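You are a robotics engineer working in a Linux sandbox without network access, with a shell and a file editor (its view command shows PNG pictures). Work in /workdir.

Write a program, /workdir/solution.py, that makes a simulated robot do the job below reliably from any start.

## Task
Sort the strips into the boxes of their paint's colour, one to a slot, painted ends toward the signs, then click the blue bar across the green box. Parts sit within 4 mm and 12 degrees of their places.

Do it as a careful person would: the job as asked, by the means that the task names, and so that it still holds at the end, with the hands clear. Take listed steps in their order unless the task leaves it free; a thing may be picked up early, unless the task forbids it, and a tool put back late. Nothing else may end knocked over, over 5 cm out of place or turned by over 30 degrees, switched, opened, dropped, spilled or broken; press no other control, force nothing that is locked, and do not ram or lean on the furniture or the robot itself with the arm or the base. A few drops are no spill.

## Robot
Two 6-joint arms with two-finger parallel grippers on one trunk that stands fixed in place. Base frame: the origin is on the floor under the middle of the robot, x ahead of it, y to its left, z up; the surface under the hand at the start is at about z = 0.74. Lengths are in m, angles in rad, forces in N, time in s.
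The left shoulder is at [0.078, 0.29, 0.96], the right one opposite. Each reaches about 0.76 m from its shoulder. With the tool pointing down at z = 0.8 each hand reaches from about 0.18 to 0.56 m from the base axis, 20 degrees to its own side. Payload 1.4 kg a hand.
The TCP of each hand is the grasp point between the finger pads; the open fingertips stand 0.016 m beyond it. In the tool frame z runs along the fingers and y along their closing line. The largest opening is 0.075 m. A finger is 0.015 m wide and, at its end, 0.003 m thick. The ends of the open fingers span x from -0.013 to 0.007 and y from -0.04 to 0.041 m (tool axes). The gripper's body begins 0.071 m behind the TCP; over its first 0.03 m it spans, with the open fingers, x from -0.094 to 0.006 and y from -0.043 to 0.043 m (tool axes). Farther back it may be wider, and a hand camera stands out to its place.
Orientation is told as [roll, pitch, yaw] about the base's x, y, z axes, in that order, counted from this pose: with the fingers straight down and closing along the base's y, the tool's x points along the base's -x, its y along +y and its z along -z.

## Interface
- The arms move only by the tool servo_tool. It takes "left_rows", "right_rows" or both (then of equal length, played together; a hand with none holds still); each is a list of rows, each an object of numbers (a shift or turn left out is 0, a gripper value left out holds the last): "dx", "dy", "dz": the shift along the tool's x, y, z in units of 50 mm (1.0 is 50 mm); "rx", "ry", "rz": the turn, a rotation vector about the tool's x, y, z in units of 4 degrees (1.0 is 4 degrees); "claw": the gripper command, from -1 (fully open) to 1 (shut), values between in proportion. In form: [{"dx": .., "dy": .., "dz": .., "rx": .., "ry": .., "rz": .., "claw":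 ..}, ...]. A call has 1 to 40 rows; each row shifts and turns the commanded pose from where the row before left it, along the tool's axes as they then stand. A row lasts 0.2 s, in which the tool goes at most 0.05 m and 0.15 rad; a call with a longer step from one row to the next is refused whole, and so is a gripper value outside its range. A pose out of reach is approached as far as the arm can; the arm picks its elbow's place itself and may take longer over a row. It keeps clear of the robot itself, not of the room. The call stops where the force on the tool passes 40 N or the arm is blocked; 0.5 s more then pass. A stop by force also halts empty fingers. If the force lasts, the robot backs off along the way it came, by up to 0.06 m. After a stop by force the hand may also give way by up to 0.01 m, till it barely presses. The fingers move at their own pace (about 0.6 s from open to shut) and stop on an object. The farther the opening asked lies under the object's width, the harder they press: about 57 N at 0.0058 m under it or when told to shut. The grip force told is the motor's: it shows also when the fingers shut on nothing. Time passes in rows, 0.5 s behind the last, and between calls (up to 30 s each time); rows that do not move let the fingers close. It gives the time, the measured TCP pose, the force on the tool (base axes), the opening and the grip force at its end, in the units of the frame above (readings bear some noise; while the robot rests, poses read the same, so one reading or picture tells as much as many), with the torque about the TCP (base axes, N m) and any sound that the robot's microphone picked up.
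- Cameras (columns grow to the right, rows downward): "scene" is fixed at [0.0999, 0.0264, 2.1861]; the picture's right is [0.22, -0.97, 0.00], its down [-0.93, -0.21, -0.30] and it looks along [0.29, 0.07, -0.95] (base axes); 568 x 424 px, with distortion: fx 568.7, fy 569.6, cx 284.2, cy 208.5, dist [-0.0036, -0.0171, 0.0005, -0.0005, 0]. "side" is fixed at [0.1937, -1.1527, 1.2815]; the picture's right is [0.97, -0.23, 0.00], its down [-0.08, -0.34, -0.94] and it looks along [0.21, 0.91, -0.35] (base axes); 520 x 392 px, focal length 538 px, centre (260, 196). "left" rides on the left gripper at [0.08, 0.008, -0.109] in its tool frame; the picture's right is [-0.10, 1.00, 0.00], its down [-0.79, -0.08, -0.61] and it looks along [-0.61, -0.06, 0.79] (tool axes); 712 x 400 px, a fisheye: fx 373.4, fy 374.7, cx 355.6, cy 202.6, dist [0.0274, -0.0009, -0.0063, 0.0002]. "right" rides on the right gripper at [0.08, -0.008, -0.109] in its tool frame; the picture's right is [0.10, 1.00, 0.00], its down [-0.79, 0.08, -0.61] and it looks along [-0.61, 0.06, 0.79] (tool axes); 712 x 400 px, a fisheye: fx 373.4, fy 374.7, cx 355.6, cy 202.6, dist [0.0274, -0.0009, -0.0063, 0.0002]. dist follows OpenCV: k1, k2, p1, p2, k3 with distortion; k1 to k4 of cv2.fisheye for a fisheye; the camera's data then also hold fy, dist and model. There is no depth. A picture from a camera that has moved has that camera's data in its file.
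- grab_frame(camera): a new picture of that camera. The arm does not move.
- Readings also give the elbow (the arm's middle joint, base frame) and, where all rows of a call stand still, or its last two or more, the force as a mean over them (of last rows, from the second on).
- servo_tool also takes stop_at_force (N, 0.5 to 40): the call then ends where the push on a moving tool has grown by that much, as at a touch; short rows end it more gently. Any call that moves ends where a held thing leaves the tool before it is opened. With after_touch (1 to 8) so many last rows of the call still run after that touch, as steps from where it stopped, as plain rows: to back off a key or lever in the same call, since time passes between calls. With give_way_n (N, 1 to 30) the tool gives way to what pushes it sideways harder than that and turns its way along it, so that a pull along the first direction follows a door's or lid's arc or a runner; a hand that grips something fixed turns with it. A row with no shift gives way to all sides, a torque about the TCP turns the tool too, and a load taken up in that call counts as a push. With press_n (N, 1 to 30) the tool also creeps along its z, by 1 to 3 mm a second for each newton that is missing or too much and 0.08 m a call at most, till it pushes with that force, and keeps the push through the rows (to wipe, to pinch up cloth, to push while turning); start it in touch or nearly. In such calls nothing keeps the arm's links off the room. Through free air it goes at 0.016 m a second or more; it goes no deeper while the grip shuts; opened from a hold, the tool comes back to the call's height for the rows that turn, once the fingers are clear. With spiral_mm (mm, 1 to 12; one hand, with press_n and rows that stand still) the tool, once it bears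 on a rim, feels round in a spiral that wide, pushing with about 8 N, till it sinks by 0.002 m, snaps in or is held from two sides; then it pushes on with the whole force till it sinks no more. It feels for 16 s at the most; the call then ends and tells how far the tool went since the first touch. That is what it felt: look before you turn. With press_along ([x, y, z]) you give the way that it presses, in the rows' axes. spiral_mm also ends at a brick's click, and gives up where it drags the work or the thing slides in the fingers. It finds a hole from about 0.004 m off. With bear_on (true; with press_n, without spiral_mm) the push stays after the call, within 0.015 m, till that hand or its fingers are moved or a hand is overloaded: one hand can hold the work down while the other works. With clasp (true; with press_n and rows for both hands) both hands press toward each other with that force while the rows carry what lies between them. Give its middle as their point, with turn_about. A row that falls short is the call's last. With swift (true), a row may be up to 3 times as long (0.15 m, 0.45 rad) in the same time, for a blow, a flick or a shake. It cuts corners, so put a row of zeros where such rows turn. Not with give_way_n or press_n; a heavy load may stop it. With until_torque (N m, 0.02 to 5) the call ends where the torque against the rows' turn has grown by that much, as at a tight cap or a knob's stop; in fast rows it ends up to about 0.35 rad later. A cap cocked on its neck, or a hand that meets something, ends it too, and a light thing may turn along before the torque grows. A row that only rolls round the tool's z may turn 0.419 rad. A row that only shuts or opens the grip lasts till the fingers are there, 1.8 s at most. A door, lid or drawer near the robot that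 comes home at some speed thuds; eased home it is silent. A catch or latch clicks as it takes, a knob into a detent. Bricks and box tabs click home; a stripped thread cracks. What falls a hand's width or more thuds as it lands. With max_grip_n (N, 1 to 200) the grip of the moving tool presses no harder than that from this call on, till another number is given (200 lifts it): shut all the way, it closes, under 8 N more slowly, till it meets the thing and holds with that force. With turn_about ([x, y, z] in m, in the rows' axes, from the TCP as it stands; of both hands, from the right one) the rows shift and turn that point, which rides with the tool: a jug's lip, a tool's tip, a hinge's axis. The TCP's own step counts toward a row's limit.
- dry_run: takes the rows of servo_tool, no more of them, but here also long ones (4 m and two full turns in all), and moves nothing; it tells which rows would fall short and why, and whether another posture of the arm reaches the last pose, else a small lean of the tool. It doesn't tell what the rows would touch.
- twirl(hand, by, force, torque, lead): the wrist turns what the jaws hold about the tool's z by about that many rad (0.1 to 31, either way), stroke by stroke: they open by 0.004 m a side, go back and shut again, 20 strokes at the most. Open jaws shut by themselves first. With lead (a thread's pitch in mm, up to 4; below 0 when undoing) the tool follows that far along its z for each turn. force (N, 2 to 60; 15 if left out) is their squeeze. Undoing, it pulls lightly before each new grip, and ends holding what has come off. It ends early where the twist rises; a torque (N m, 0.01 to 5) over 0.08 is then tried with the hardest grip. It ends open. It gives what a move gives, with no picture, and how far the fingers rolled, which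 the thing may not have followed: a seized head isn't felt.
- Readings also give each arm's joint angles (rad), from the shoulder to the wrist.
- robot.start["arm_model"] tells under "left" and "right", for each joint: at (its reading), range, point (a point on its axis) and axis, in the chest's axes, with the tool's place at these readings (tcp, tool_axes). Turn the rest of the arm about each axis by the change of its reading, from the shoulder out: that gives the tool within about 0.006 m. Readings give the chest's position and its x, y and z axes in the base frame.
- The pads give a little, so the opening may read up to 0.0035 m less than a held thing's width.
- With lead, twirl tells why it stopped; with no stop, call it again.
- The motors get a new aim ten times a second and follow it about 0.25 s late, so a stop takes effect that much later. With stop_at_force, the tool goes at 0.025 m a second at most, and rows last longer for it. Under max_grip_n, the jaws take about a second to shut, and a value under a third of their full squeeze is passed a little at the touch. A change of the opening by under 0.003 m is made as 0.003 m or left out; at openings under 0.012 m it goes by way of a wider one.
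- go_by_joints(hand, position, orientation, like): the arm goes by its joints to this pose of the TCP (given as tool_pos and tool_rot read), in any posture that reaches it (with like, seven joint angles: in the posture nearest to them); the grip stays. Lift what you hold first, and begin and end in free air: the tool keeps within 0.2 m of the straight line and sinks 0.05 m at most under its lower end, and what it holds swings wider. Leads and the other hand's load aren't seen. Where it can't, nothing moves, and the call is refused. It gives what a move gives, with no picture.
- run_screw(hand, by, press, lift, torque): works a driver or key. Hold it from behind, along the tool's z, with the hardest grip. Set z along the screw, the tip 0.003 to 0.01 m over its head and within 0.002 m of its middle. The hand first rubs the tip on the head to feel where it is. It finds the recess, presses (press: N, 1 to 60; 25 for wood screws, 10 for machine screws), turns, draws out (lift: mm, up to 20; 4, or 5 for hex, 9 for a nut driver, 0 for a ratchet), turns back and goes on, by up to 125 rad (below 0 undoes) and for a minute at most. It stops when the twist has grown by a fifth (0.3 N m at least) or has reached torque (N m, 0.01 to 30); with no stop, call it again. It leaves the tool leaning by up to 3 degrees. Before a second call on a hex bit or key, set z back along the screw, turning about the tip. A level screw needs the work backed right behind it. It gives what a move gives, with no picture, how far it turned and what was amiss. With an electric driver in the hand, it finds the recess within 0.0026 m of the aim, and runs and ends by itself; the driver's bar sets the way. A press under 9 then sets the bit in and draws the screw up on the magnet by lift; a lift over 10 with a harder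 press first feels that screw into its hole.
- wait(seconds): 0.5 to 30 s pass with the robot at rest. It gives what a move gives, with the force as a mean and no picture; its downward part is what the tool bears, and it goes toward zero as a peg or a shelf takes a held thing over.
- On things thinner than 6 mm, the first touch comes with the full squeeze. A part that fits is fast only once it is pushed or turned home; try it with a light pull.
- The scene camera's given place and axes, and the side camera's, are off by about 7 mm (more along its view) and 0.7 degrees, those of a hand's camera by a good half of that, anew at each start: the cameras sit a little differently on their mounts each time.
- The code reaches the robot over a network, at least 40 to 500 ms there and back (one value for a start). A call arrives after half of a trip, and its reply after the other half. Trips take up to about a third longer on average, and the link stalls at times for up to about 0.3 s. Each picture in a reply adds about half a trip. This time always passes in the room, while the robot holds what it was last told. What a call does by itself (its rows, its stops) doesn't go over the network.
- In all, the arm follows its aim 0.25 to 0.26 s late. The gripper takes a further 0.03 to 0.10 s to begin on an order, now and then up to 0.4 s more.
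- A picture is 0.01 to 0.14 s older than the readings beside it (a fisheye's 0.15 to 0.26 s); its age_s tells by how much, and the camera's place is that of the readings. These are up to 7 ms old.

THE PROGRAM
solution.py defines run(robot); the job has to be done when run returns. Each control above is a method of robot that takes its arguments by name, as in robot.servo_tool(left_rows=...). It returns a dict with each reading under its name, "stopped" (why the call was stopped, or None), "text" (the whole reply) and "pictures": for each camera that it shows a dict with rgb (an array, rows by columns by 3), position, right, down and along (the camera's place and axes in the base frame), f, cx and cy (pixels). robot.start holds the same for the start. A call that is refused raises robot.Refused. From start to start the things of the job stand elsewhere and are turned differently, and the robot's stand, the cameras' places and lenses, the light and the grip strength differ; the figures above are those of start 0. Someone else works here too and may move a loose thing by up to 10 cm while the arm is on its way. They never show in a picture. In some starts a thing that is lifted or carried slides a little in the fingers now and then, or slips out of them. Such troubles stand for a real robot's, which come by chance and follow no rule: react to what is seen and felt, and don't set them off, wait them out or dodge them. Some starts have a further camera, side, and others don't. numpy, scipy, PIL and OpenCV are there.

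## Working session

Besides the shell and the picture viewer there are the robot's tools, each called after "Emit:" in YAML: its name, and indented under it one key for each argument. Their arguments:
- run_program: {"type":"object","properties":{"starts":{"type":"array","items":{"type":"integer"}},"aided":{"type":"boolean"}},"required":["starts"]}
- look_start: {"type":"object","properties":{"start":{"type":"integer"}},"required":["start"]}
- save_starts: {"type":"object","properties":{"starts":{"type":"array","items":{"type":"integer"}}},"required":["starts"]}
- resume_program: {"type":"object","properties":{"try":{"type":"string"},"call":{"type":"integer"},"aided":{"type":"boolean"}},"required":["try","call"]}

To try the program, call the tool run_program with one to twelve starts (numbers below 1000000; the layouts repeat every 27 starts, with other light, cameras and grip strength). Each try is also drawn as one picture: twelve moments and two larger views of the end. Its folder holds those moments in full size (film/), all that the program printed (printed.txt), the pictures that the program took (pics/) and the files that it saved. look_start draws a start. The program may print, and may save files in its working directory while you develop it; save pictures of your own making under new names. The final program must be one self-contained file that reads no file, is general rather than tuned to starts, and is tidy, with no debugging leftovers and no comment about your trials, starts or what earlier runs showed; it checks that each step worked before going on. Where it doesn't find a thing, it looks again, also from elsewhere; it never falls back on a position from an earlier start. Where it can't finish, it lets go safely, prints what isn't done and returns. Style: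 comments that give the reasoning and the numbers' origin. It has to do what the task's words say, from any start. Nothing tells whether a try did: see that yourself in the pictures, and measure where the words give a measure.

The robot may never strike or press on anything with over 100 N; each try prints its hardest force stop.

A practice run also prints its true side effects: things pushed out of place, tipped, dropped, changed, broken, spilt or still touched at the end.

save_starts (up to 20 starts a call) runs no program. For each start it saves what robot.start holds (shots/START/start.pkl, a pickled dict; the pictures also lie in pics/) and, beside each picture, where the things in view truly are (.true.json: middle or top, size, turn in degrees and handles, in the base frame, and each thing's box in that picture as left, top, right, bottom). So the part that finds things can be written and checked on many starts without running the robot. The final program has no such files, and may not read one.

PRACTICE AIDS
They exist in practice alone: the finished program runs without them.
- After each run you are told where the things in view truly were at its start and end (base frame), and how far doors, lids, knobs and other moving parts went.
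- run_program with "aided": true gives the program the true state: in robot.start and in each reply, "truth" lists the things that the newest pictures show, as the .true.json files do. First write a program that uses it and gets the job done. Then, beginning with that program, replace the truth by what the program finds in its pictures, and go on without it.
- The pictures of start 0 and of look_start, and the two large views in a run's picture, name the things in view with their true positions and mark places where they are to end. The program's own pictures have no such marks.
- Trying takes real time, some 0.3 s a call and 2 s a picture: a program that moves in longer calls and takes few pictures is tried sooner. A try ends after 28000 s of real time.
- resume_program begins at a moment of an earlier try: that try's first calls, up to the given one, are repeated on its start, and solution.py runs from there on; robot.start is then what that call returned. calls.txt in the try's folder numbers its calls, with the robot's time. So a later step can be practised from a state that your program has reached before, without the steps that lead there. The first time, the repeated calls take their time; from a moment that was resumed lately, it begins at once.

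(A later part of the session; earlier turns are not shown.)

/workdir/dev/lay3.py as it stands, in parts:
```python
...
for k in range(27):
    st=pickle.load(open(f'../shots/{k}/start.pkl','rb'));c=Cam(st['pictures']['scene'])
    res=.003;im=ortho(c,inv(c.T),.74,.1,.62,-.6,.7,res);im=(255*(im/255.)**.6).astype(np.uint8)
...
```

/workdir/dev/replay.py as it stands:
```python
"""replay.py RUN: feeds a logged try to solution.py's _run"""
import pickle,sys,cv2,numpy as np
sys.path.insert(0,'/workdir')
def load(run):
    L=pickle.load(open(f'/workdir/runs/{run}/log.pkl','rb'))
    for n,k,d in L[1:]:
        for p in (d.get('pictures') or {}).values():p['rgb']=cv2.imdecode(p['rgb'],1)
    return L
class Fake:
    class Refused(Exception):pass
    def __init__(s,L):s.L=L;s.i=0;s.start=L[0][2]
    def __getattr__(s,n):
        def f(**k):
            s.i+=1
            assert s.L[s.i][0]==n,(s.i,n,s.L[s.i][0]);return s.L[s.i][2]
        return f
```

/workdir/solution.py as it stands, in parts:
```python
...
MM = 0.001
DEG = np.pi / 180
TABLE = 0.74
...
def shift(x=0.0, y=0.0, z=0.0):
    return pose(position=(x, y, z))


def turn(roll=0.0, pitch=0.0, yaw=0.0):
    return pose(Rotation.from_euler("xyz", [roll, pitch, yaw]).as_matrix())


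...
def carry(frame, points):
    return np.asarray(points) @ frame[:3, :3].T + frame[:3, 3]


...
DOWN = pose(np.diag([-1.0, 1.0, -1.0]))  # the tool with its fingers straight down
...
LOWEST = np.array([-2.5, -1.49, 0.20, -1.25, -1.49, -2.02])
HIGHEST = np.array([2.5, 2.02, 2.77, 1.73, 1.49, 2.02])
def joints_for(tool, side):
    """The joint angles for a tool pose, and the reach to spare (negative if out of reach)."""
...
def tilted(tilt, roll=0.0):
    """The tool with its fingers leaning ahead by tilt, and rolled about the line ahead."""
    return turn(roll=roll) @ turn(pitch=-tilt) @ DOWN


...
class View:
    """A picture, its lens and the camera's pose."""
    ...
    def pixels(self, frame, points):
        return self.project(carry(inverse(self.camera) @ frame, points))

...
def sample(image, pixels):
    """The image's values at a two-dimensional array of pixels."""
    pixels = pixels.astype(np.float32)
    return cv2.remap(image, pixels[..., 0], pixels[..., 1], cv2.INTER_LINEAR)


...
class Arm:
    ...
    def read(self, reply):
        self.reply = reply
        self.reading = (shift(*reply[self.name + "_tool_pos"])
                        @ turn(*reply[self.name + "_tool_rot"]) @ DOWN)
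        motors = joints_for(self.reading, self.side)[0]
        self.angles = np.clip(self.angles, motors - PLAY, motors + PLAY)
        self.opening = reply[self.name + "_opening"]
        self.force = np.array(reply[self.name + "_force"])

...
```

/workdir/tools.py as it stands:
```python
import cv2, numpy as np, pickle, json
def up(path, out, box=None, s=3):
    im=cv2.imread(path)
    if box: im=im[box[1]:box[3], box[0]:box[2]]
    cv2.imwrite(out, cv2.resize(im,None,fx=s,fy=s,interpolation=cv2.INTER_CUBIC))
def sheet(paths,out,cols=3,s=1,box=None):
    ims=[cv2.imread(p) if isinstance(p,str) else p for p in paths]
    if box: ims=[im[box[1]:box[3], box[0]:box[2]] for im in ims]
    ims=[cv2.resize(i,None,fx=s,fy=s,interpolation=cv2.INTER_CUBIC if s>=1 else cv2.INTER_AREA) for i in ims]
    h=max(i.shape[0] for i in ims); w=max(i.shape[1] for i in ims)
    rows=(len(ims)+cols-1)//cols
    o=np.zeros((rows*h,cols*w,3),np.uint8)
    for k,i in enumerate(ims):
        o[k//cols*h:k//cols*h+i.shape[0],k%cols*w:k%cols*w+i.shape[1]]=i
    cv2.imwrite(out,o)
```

View /workdir/v/a.png

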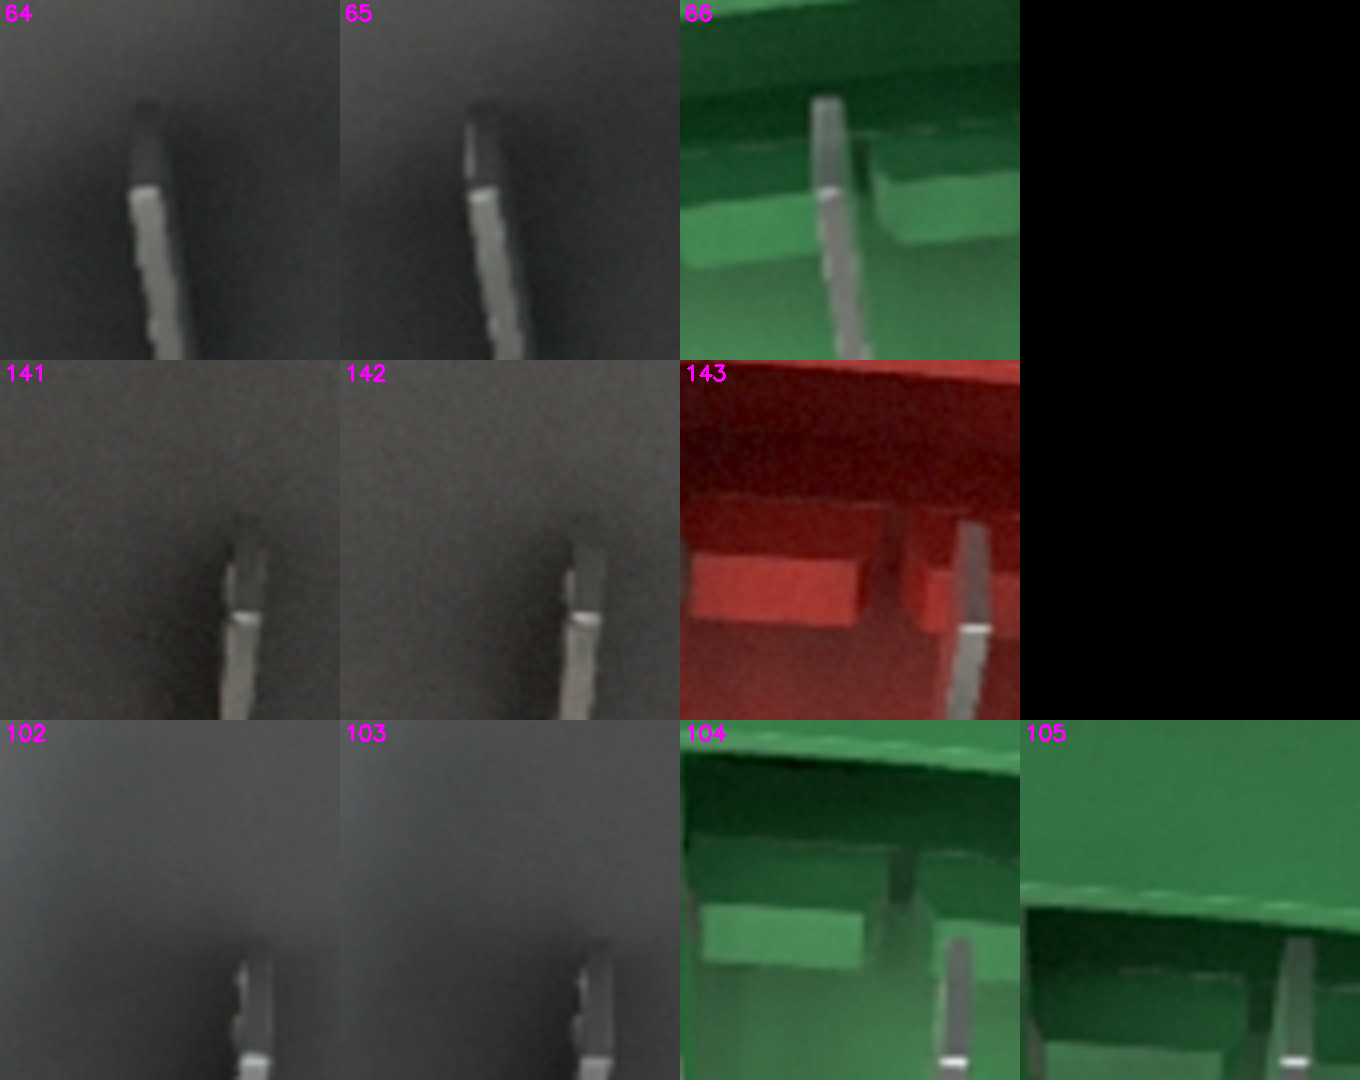

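```bash
cd /workdir; cat dev/lay3.py; python - <<'E'
import sys,pickle;sys.path+=['dev']
from solution import *
import solution as S
ims=[];out={}
for s in range(27):
    d=pickle.load(open(f'shots/{s}/start.pkl','rb'))
    v=View(d['pictures']['scene'])
    x,y=np.mgrid[0.95:0.1:-0.003,0.75:-0.65:-0.003]
    g=np.stack([x,y,np.full_like(x,TABLE+.02)],-1)
    im=sample(v.rgb,v.pixels(np.eye(4),g))[...,::-1]
    im=(255*(im/255.)**.7).astype(np.uint8).copy()
    for r in(.55,.65):cv2.circle(im,(int((.75-.3)/.003),int((.95-.06)/.003)),int(r/.003),(255,255,0),1)
    cv2.putText(im,str(s),(4,20),0,.7,(255,0,255),2);ims.append(im)
from tools import sheet
sheet(ims[:16],'v/a.png',4,1);sheet(ims[16:],'v/b.png',4,1)
E
```

```text
from trk import *
import sys;sys.path.insert(0,'..');from tools import sheet
ims=[]
for k in range(27):
    st=pickle.load(open(f'../shots/{k}/start.pkl','rb'));c=Cam(st['pictures']['scene'])
    res=.003;im=ortho(c,inv(c.T),.74,.1,.62,-.6,.7,res);im=(255*(im/255.)**.6).astype(np.uint8)
    for x in(.2,.3,.4):cv2.line(im,(0,int((.62-x)/res)),(40,int((.62-x)/res)),(0,255,255),1);cv2.line(im,(210,int((.62-x)/res)),(250,int((.62-x)/res)),(0,255,255),1)
    cv2.putText(im,str(k),(5,25),0,.8,(255,255,255),2);ims.append(im)
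sheet(ims,'../v/a.png',4,1)
```

View /workdir/v/a.png

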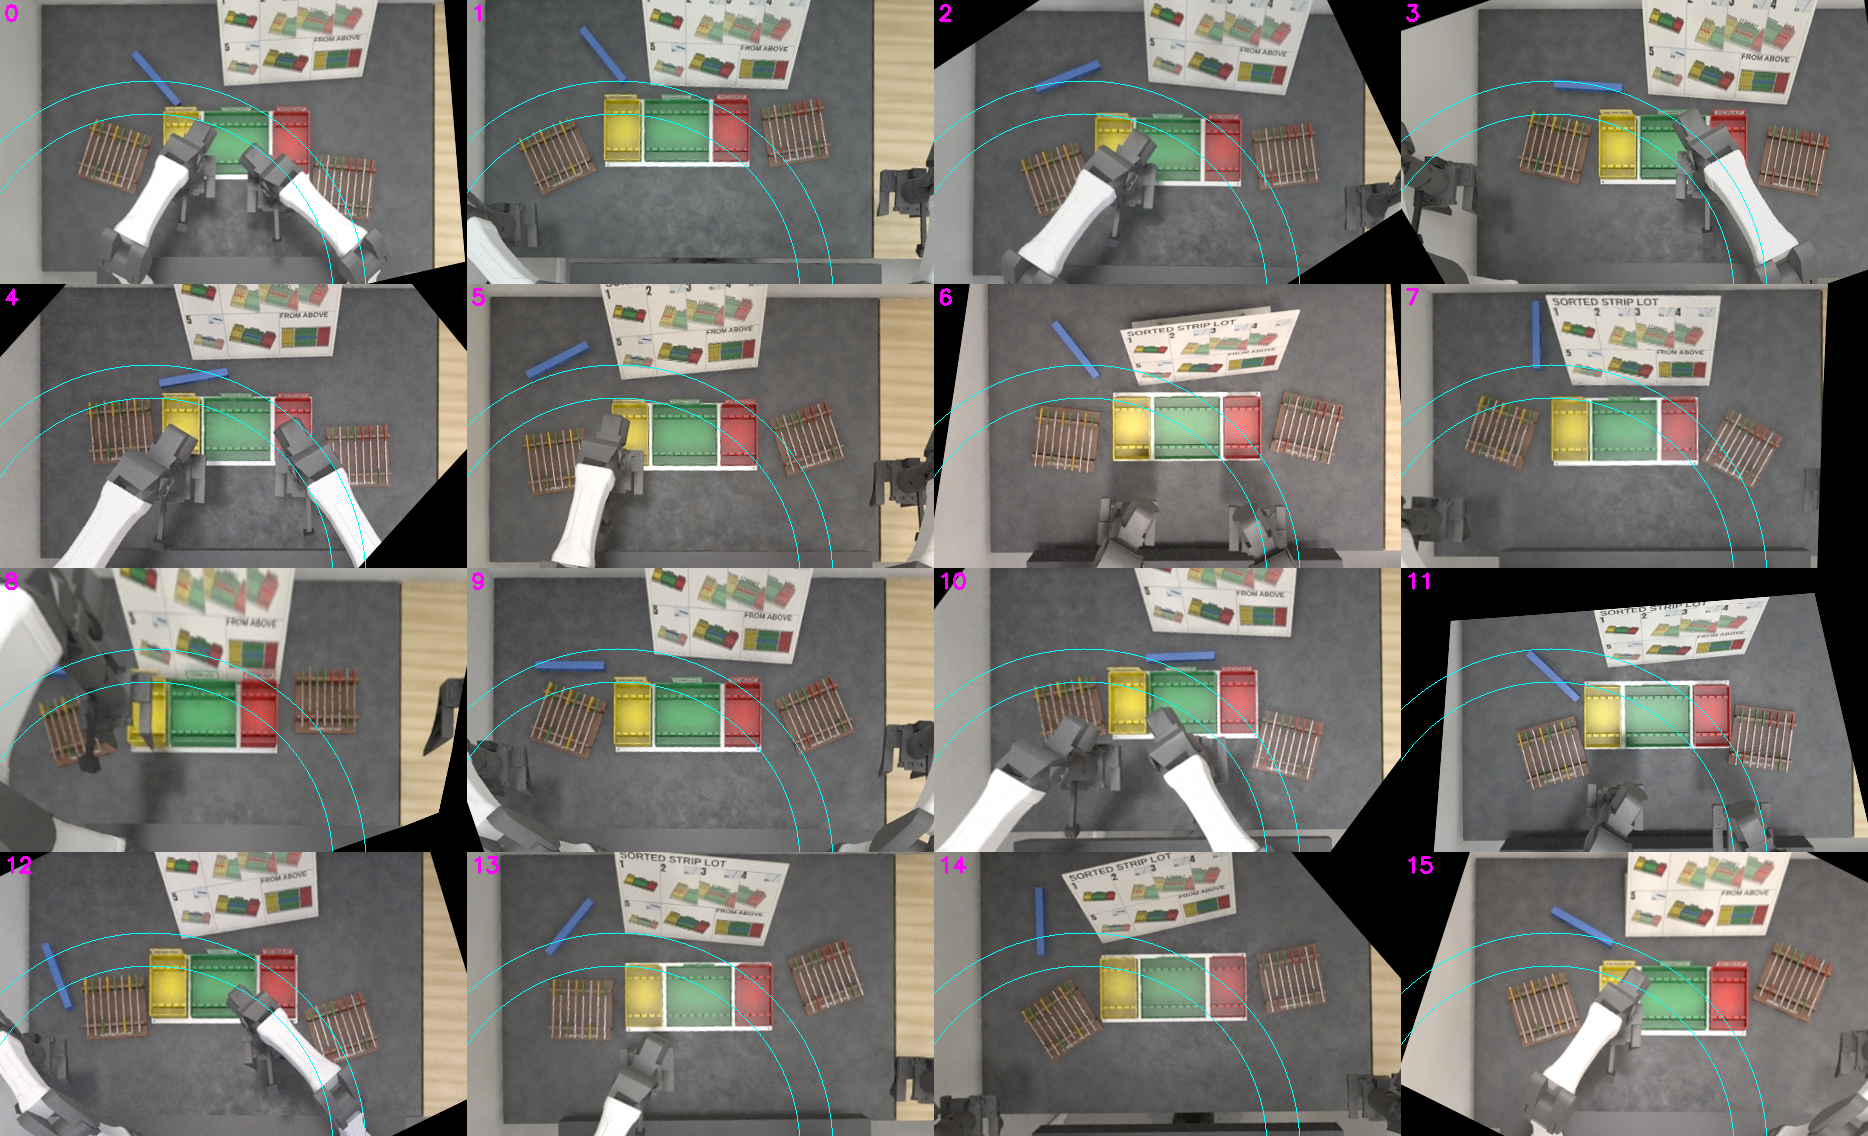

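View /workdir/v/b.png

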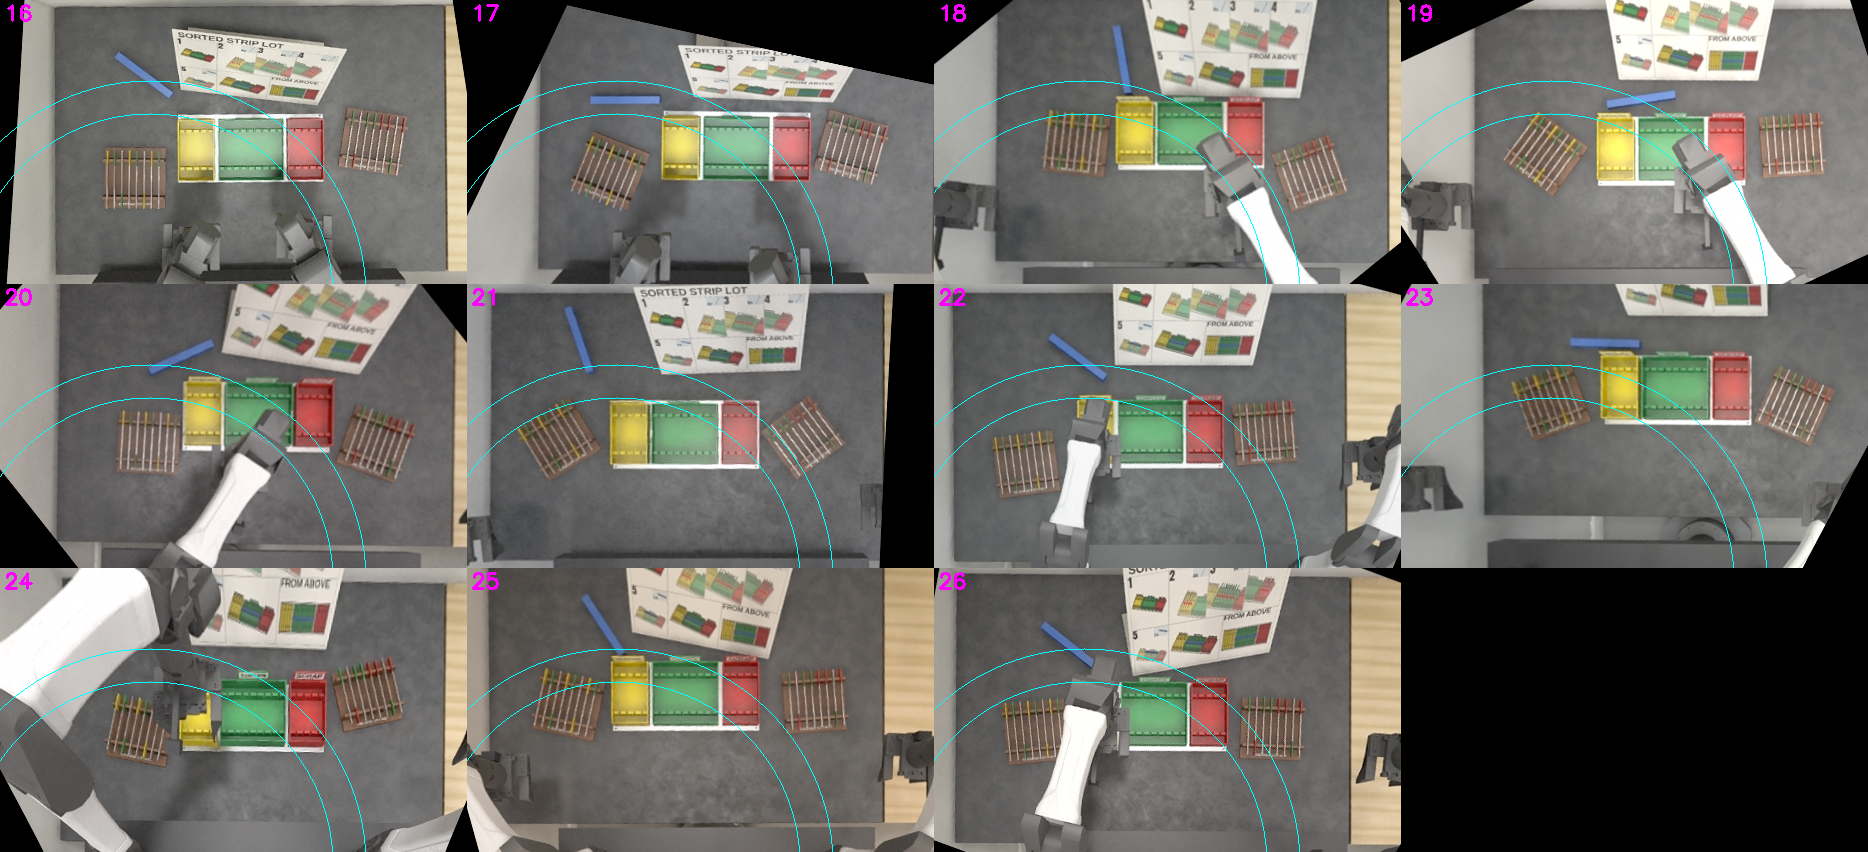

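```bash
cd /workdir; ls runs/009_start100/film; python - <<'E'
import sys,pickle,glob;sys.path+=['dev']
from solution import *
from tools import sheet
ims=[]
for s in range(27):
    d=pickle.load(open(f'shots/{s}/start.pkl','rb'))
    if 'side' not in d['pictures']:continue
    v=View(d['pictures']['side'])
    for n in('left','right'):
        T=shift(*d[n+'_tool_pos'])@turn(*d[n+'_tool_rot'])@DOWN
        c=v.pixels(T,[0,0,-.1]);dist=np.linalg.norm(T[:3,3]-v.camera[:3,3])
        if 70<c[0]<450 and 70<c[1]<330 and dist<1.0:
            x0,y0=int(c[0])-70,int(c[1])-70;im=v.rgb[y0:y0+140,x0:x0+140,::-1];im=(255*(im/255.)**.6).astype(np.uint8)
            im=cv2.resize(im,None,fx=3,fy=3,interpolation=cv2.INTER_CUBIC)
            for p in([0,0,0],[.08,0,-.109],[-.094,0,-.071],[.006,0,-.071],[-.0434,0,-.1665]):
                q=(v.pixels(T,p)-[x0,y0]+.5)*3;cv2.circle(im,tuple(q.astype(int)),3,(0,0,255),-1)
            cv2.putText(im,f'{s} {n} {dist:.2f}',(4,20),0,.6,(255,0,255),2);ims.append(im)
print(len(ims));sheet(ims[:8],'v/a.png',4,1)
E
```

```text
00_0s.png
01_38s.png
02_60s.png
03_96s.png
04_121s.png
05_169s.png
06_210s.png
07_291s.png
08_362s.png
09_499s.png
10_589s.png
11_672s.png
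8
```

View /workdir/v/a.png

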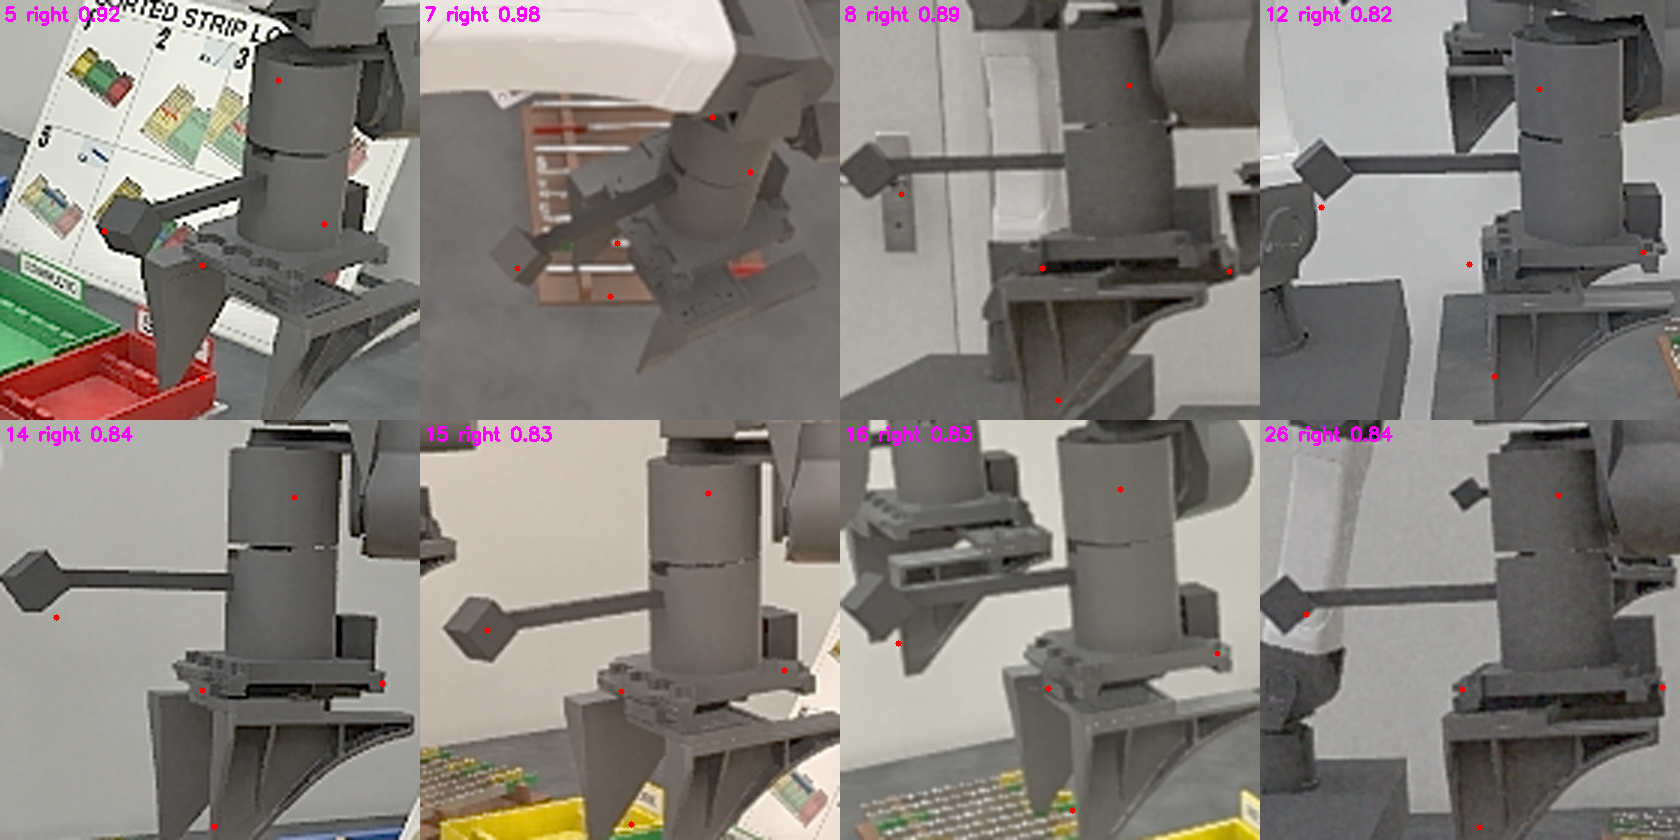

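```bash
cd /workdir; python - <<'E'
import sys,pickle,glob;sys.path+=['dev']
from replay import *
from tools import sheet
ims=[]
for r,i,box in(('009_start116',8,(190,150,460,250)),('009_start101',8,(280,220,440,300))):
    L=load(r);P=[d for n,k,d in L[1:] if d.get('pictures')]
    im=list(P[i-1]['pictures'].values())[0]['rgb'][box[1]:box[3],box[0]:box[2],::-1];im=(255*(im/255.)**.6).astype(np.uint8)
    ims.append(cv2.resize(im[::-1,::-1],None,fx=4,fy=4,interpolation=cv2.INTER_CUBIC))
sheet(ims,'v/a.png',1,1)
E
ls runs/004_start0 runs/005_start17; ls runs/005_start17/pics | head -40; cat dev/lay2.py
```

```text
runs/004_start0:
calls.txt
film
film.png
log.pkl
pics
printed.txt
solution.py

runs/005_start17:
calls.txt
film
film.png
log.pkl
pics
printed.txt
solution.py
000_left.json
000_left.png
000_right.json
000_right.png
000_scene.json
000_scene.png
000_side.json
000_side.png
004_scene.json
004_scene.png
007_left.json
007_left.png
009_left.json
009_left.png
011_left.json
011_left.png
014_left.json
014_left.png
016_left.json
016_left.png
019_left.json
019_left.png
021_left.json
021_left.png
024_left.json
024_left.png
026_left.json
026_left.png
029_left.json
029_left.png
031_left.json
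031_left.png
034_left.json
034_left.png
036_left.json
036_left.png
039_left.json
039_left.png
041_left.json
041_left.png
from kin import *
out=pickle.load(open('lay.pkl','rb'))
def need(p,yaw,s,m=.015):
    for t in range(0,70,2):
        q,sp=ik(hand(p,yaw,np.radians(t)),s)
        if sp>m and abs(q[5])<2.0 and abs(q[3])<1.5:return t
    return 99
for k,(b,rk,bar) in enumerate(out):
    g=[need([b[0]-.035,b[1]+(3.5-i)*.022,.805],0,1 if i<4 else -1) for i in range(8)]
    r=[need([x-.035*np.cos(a)-o*np.sin(a),y-.035*np.sin(a)+o*np.cos(a),.805],a,s) for (x,y,a,_),s in zip(rk,(1,-1)) for o in(.077,-.077)]
    yb=need([b[0]-.035,b[1]+.13,.805],0,1),need([b[0]-.035,b[1]-.13,.805],0,-1)
    bp=min((need([bar[0]-o*np.cos(a),bar[1]-o*np.sin(a),.775],a,1),round(a,2)) for a in(bar[2],bar[2]+np.pi,bar[2]-np.pi) for o in(.03,))
    pl=[need([b[0],b[1]+s*.03,.80],-s*np.pi/2,s) for s in(1,-1)]
    print(k,'green',g,'side',yb,'rack',r,'bar pick',bp[0],float(bp[1]),'place',pl)
```

View /workdir/v/a.png

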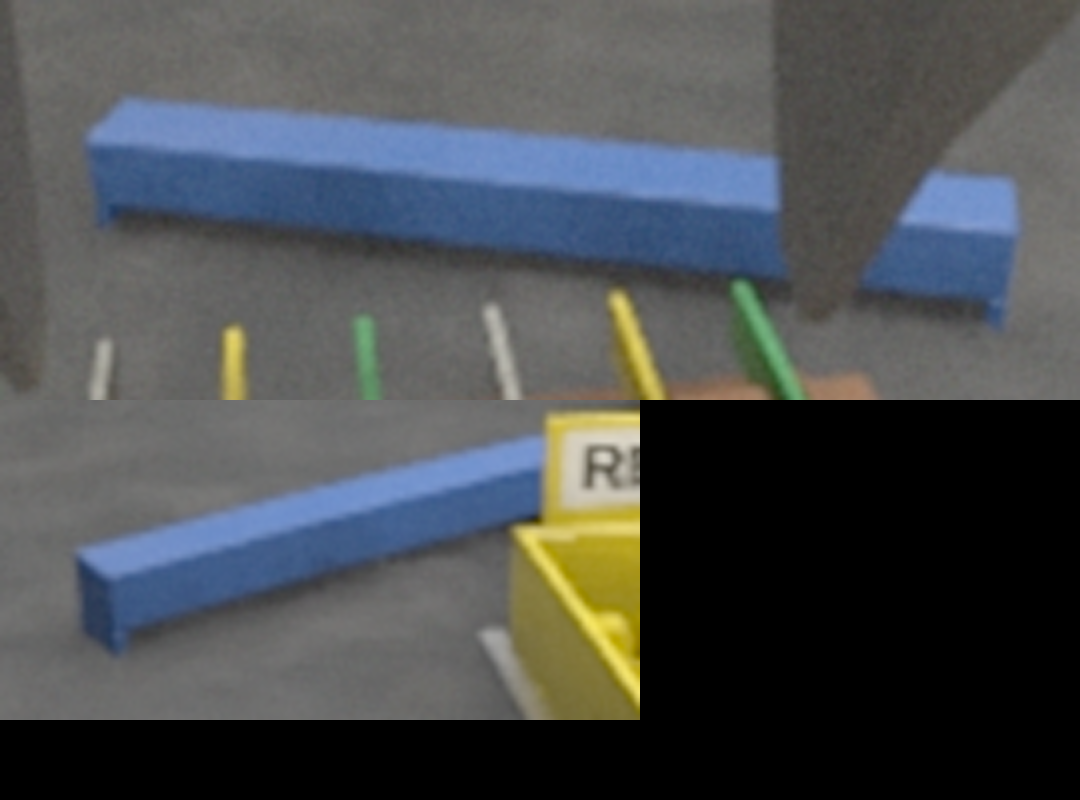

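```bash
cd /workdir; cat > dev/t10.py <<'E'
import sys,pickle;sys.path+=['/workdir','/workdir/dev']
from solution import *
out=pickle.load(open('/workdir/dev/lay.pkl','rb'))
def ease(tool,side):
    a,sp=joints_for(tool,side);return min(10*(sp-8*MM),*(a-LOWEST),*(HIGHEST-a))
for k,(b,rk,bar) in enumerate(out):
    B=shift(bar[0],bar[1],TABLE+.014)@turn(yaw=bar[2]);res=[]
    for side in(1,-1):
      best=None
      for ar in range(0,70,3):
        for r,e,back,t in product((ar,-ar),(0,np.pi),(30,60,90),(0,10,20,30,38)):
            T=B@turn(yaw=e)@shift(-back*MM)@tilted(t*DEG,r*DEG)@shift(z=-.012)
            cam=carry(T,[.088,0,-.12])[2]-TABLE
            if cam>.03 and ease(T,side)>0:best=(r,back,t,round(cam*1000));break
        if best:break
      res.append(best)
    pl=[]
    for side in(1,-1):
      best=None
      for ar in range(0,70,2):
        for r,back,t in product((ar,-ar),(30,50),(20,30)):
            T=shift(b[0],b[1],TABLE+.040)@turn(yaw=-side*np.pi/2)@shift(-back*MM)@tilted(t*DEG,r*DEG)@shift(z=-.012)
            if ease(T,side)>0:best=(r,back,t);break
        if best:break
      pl.append(best)
    print(k,np.round(b[:2],2),np.round(bar[:2],3),round(bar[2]/DEG),res,'place',pl)
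E
python dev/t10.py
```

```text
0 [0.53 0.04] [0.717 0.285] 42 [(0, 90, 38, 64), None] place [(0, 30, 20), (0, 30, 30)]
1 [0.56 0.12] [0.786 0.342] 38 [(-15, 90, 38, 62), None] place [(0, 30, 20), (-14, 50, 30)]
2 [0.51 0.05] [0.723 0.351] -66 [(24, 90, 30, 78), None] place [(0, 30, 20), (0, 30, 30)]
3 [ 0.52 -0.07] [0.696 0.192] 86 [(27, 30, 10, 116), (-60, 90, 38, 39)] place [(0, 30, 30), (0, 30, 20)]
4 [0.54 0.04] [0.672 0.168] -82 [(15, 30, 38, 62), (-51, 90, 30, 58)] place [(0, 30, 20), (0, 30, 30)]
5 [0.51 0.1 ] [0.723 0.48 ] -62 [(36, 30, 20, 90), None] place [(0, 30, 20), (0, 50, 30)]
6 [ 0.5  -0.01] [0.756 0.327] 38 [(-3, 90, 38, 64), None] place [(0, 30, 20), (0, 30, 20)]
7 [0.52 0.08] [0.795 0.345] 2 [(0, 90, 38, 64), None] place [(0, 30, 20), (0, 50, 30)]
8 [0.51 0.14] [0.639 0.597] 86 [(-12, 60, 38, 63), None] place [(0, 30, 20), (-4, 50, 30)]
9 [0.51 0.09] [0.657 0.441] -90 [(-18, 30, 20, 103), None] place [(0, 30, 20), (0, 50, 30)]
10 [0.55 0.01] [0.687 0.012] -90 [(27, 90, 30, 77), (-27, 90, 38, 58)] place [(0, 30, 30), (0, 30, 30)]
11 [ 0.51 -0.02] [0.63  0.297] 46 [(0, 30, 20, 108), None] place [(0, 30, 20), (0, 30, 20)]
12 [0.55 0.08] [0.582 0.582] 22 [(0, 30, 20, 108), None] place [(0, 30, 20), (-6, 50, 30)]
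13 [0.53 0.06] [0.729 0.444] -38 [(12, 90, 38, 63), None] place [(0, 30, 20), (0, 30, 30)]
14 [0.54 0.04] [0.744 0.435] 2 [(0, 60, 38, 64), None] place [(0, 30, 20), (0, 50, 30)]
15 [ 0.52 -0.07] [0.729 0.207] 62 [(-27, 60, 30, 77), None] place [(0, 30, 30), (0, 30, 20)]
16 [0.5 0. ] [0.726 0.321] 54 [(-9, 90, 38, 63), None] place [(0, 30, 20), (0, 30, 20)]
17 [ 0.49 -0.06] [0.651 0.276] -90 [(15, 30, 10, 125), None] place [(0, 30, 20), (0, 30, 20)]
18 [ 0.56 -0.02] [0.774 0.186] 10 [(0, 90, 38, 64), None] place [(0, 50, 30), (0, 30, 30)]
19 [ 0.51 -0.06] [0.654 0.03 ] -82 [(12, 60, 38, 63), (-27, 60, 38, 58)] place [(0, 30, 30), (0, 30, 20)]
20 [ 0.57 -0.02] [0.732 0.207] -66 [(18, 90, 38, 61), None] place [(4, 50, 30), (0, 50, 30)]
21 [0.5 0.1] [0.786 0.417] 18 [(0, 90, 38, 64), None] place [(0, 30, 20), (0, 30, 30)]
22 [0.51 0.1 ] [0.732 0.321] 54 [(-12, 90, 38, 63), None] place [(0, 30, 20), (0, 50, 30)]
23 [ 0.64 -0.07] [0.774 0.138] -90 [(48, 90, 20, 77), None] place [(28, 50, 30), (-16, 30, 30)]
24 [ 0.5  -0.01] [ 0.813 -0.078] 82 [None, (-66, 90, 30, 43)] place [(0, 30, 20), (0, 30, 20)]
25 [0.58 0.1 ] [0.783 0.345] 34 [(-12, 90, 38, 63), None] place [(0, 30, 30), (-16, 50, 30)]
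26 [0.52 0.09] [0.723 0.351] 50 [(-3, 90, 38, 64), None] place [(0, 30, 20), (0, 50, 30)]
```

```bash
cd /workdir; cat runs/009*/notes.txt | grep " held " | awk '{o=$(NF-1);p=$NF;n++; if((o>0.6||o<-0.6)&&p>0.25)print} END{print n}'; cat > dev/t11.py <<'E'
import sys;sys.path+=['/workdir','/workdir/dev']
from replay import *
import pickle
for s in (100,101,104,105,106,109,112,116,120,122):
    L=pickle.load(open(f'/workdir/runs/009_start{s}/log.pkl','rb'));P={}
    for n,k,d in L:
        for t in d.get('truth') or []:
            P.setdefault(t['name'],[]).append(t['centre'] if 'centre' in t else t.get('top'))
    print(s,{n:np.round(np.ptp(np.array(v),axis=0).max()*1000,1) for n,v in P.items() if 'strip' not in n})
E
python dev/t11.py; cat runs/009_start100/printed.txt | head -30; tail -3 runs/009_start100/calls.txt
```

```text
[79 349] held 1.0 [ 0.25 -0.8 ] 1.0 0.32
[80 356] held 1.0 [-0.06 -0.6 ] 1.0 0.71
[81 358] held 1.0 [-0.04 -0.71] 1.0 0.73
[82 359] held 1.0 [-0.34 -4.69] 1.0 0.68
[21 84] held 0.89 [-1.09 -0.57] 0.9 0.5
[22 88] held 0.89 [0.03 2.22] 0.9 0.74
[15 64] held 0.94 [-0.32  6.74] 0.7 0.37
[16 68] held 0.94 [0.13 2.35] 0.7 0.69
[28 121] held 0.89 [-0.75  3.58] 0.7 0.43
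[29 126] held 0.89 [-0.16 -2.61] 0.7 0.66
[30 128] held 0.94 [-0.16 -2.02] 0.7 0.65
[79 334] held 1.0 [-1.02  5.3 ] 0.7 0.42
[80 338] held 1.0 [ 0.01 -0.22] 0.7 0.72
[12 57] held 0.94 [-0.69  2.87] 0.9 0.51
[13 61] held 0.94 [-0.32 -4.19] 0.8 0.85
[14 63] held 0.89 [-0.1  -1.36] 0.8 0.88
[105 492] held 0.78 [0.26 3.09] -3.5 0.35
[66 362] held 0.86 [ 0.15 -4.76] -2.1 0.85
259
100 {}
101 {}
104 {}
105 {}
106 {}
109 {}
112 {}
116 {}
120 {}
122 {}
533 668.7 s servo_tool
534 668.8 s grab_frame
535 672.2 s servo_tool
```

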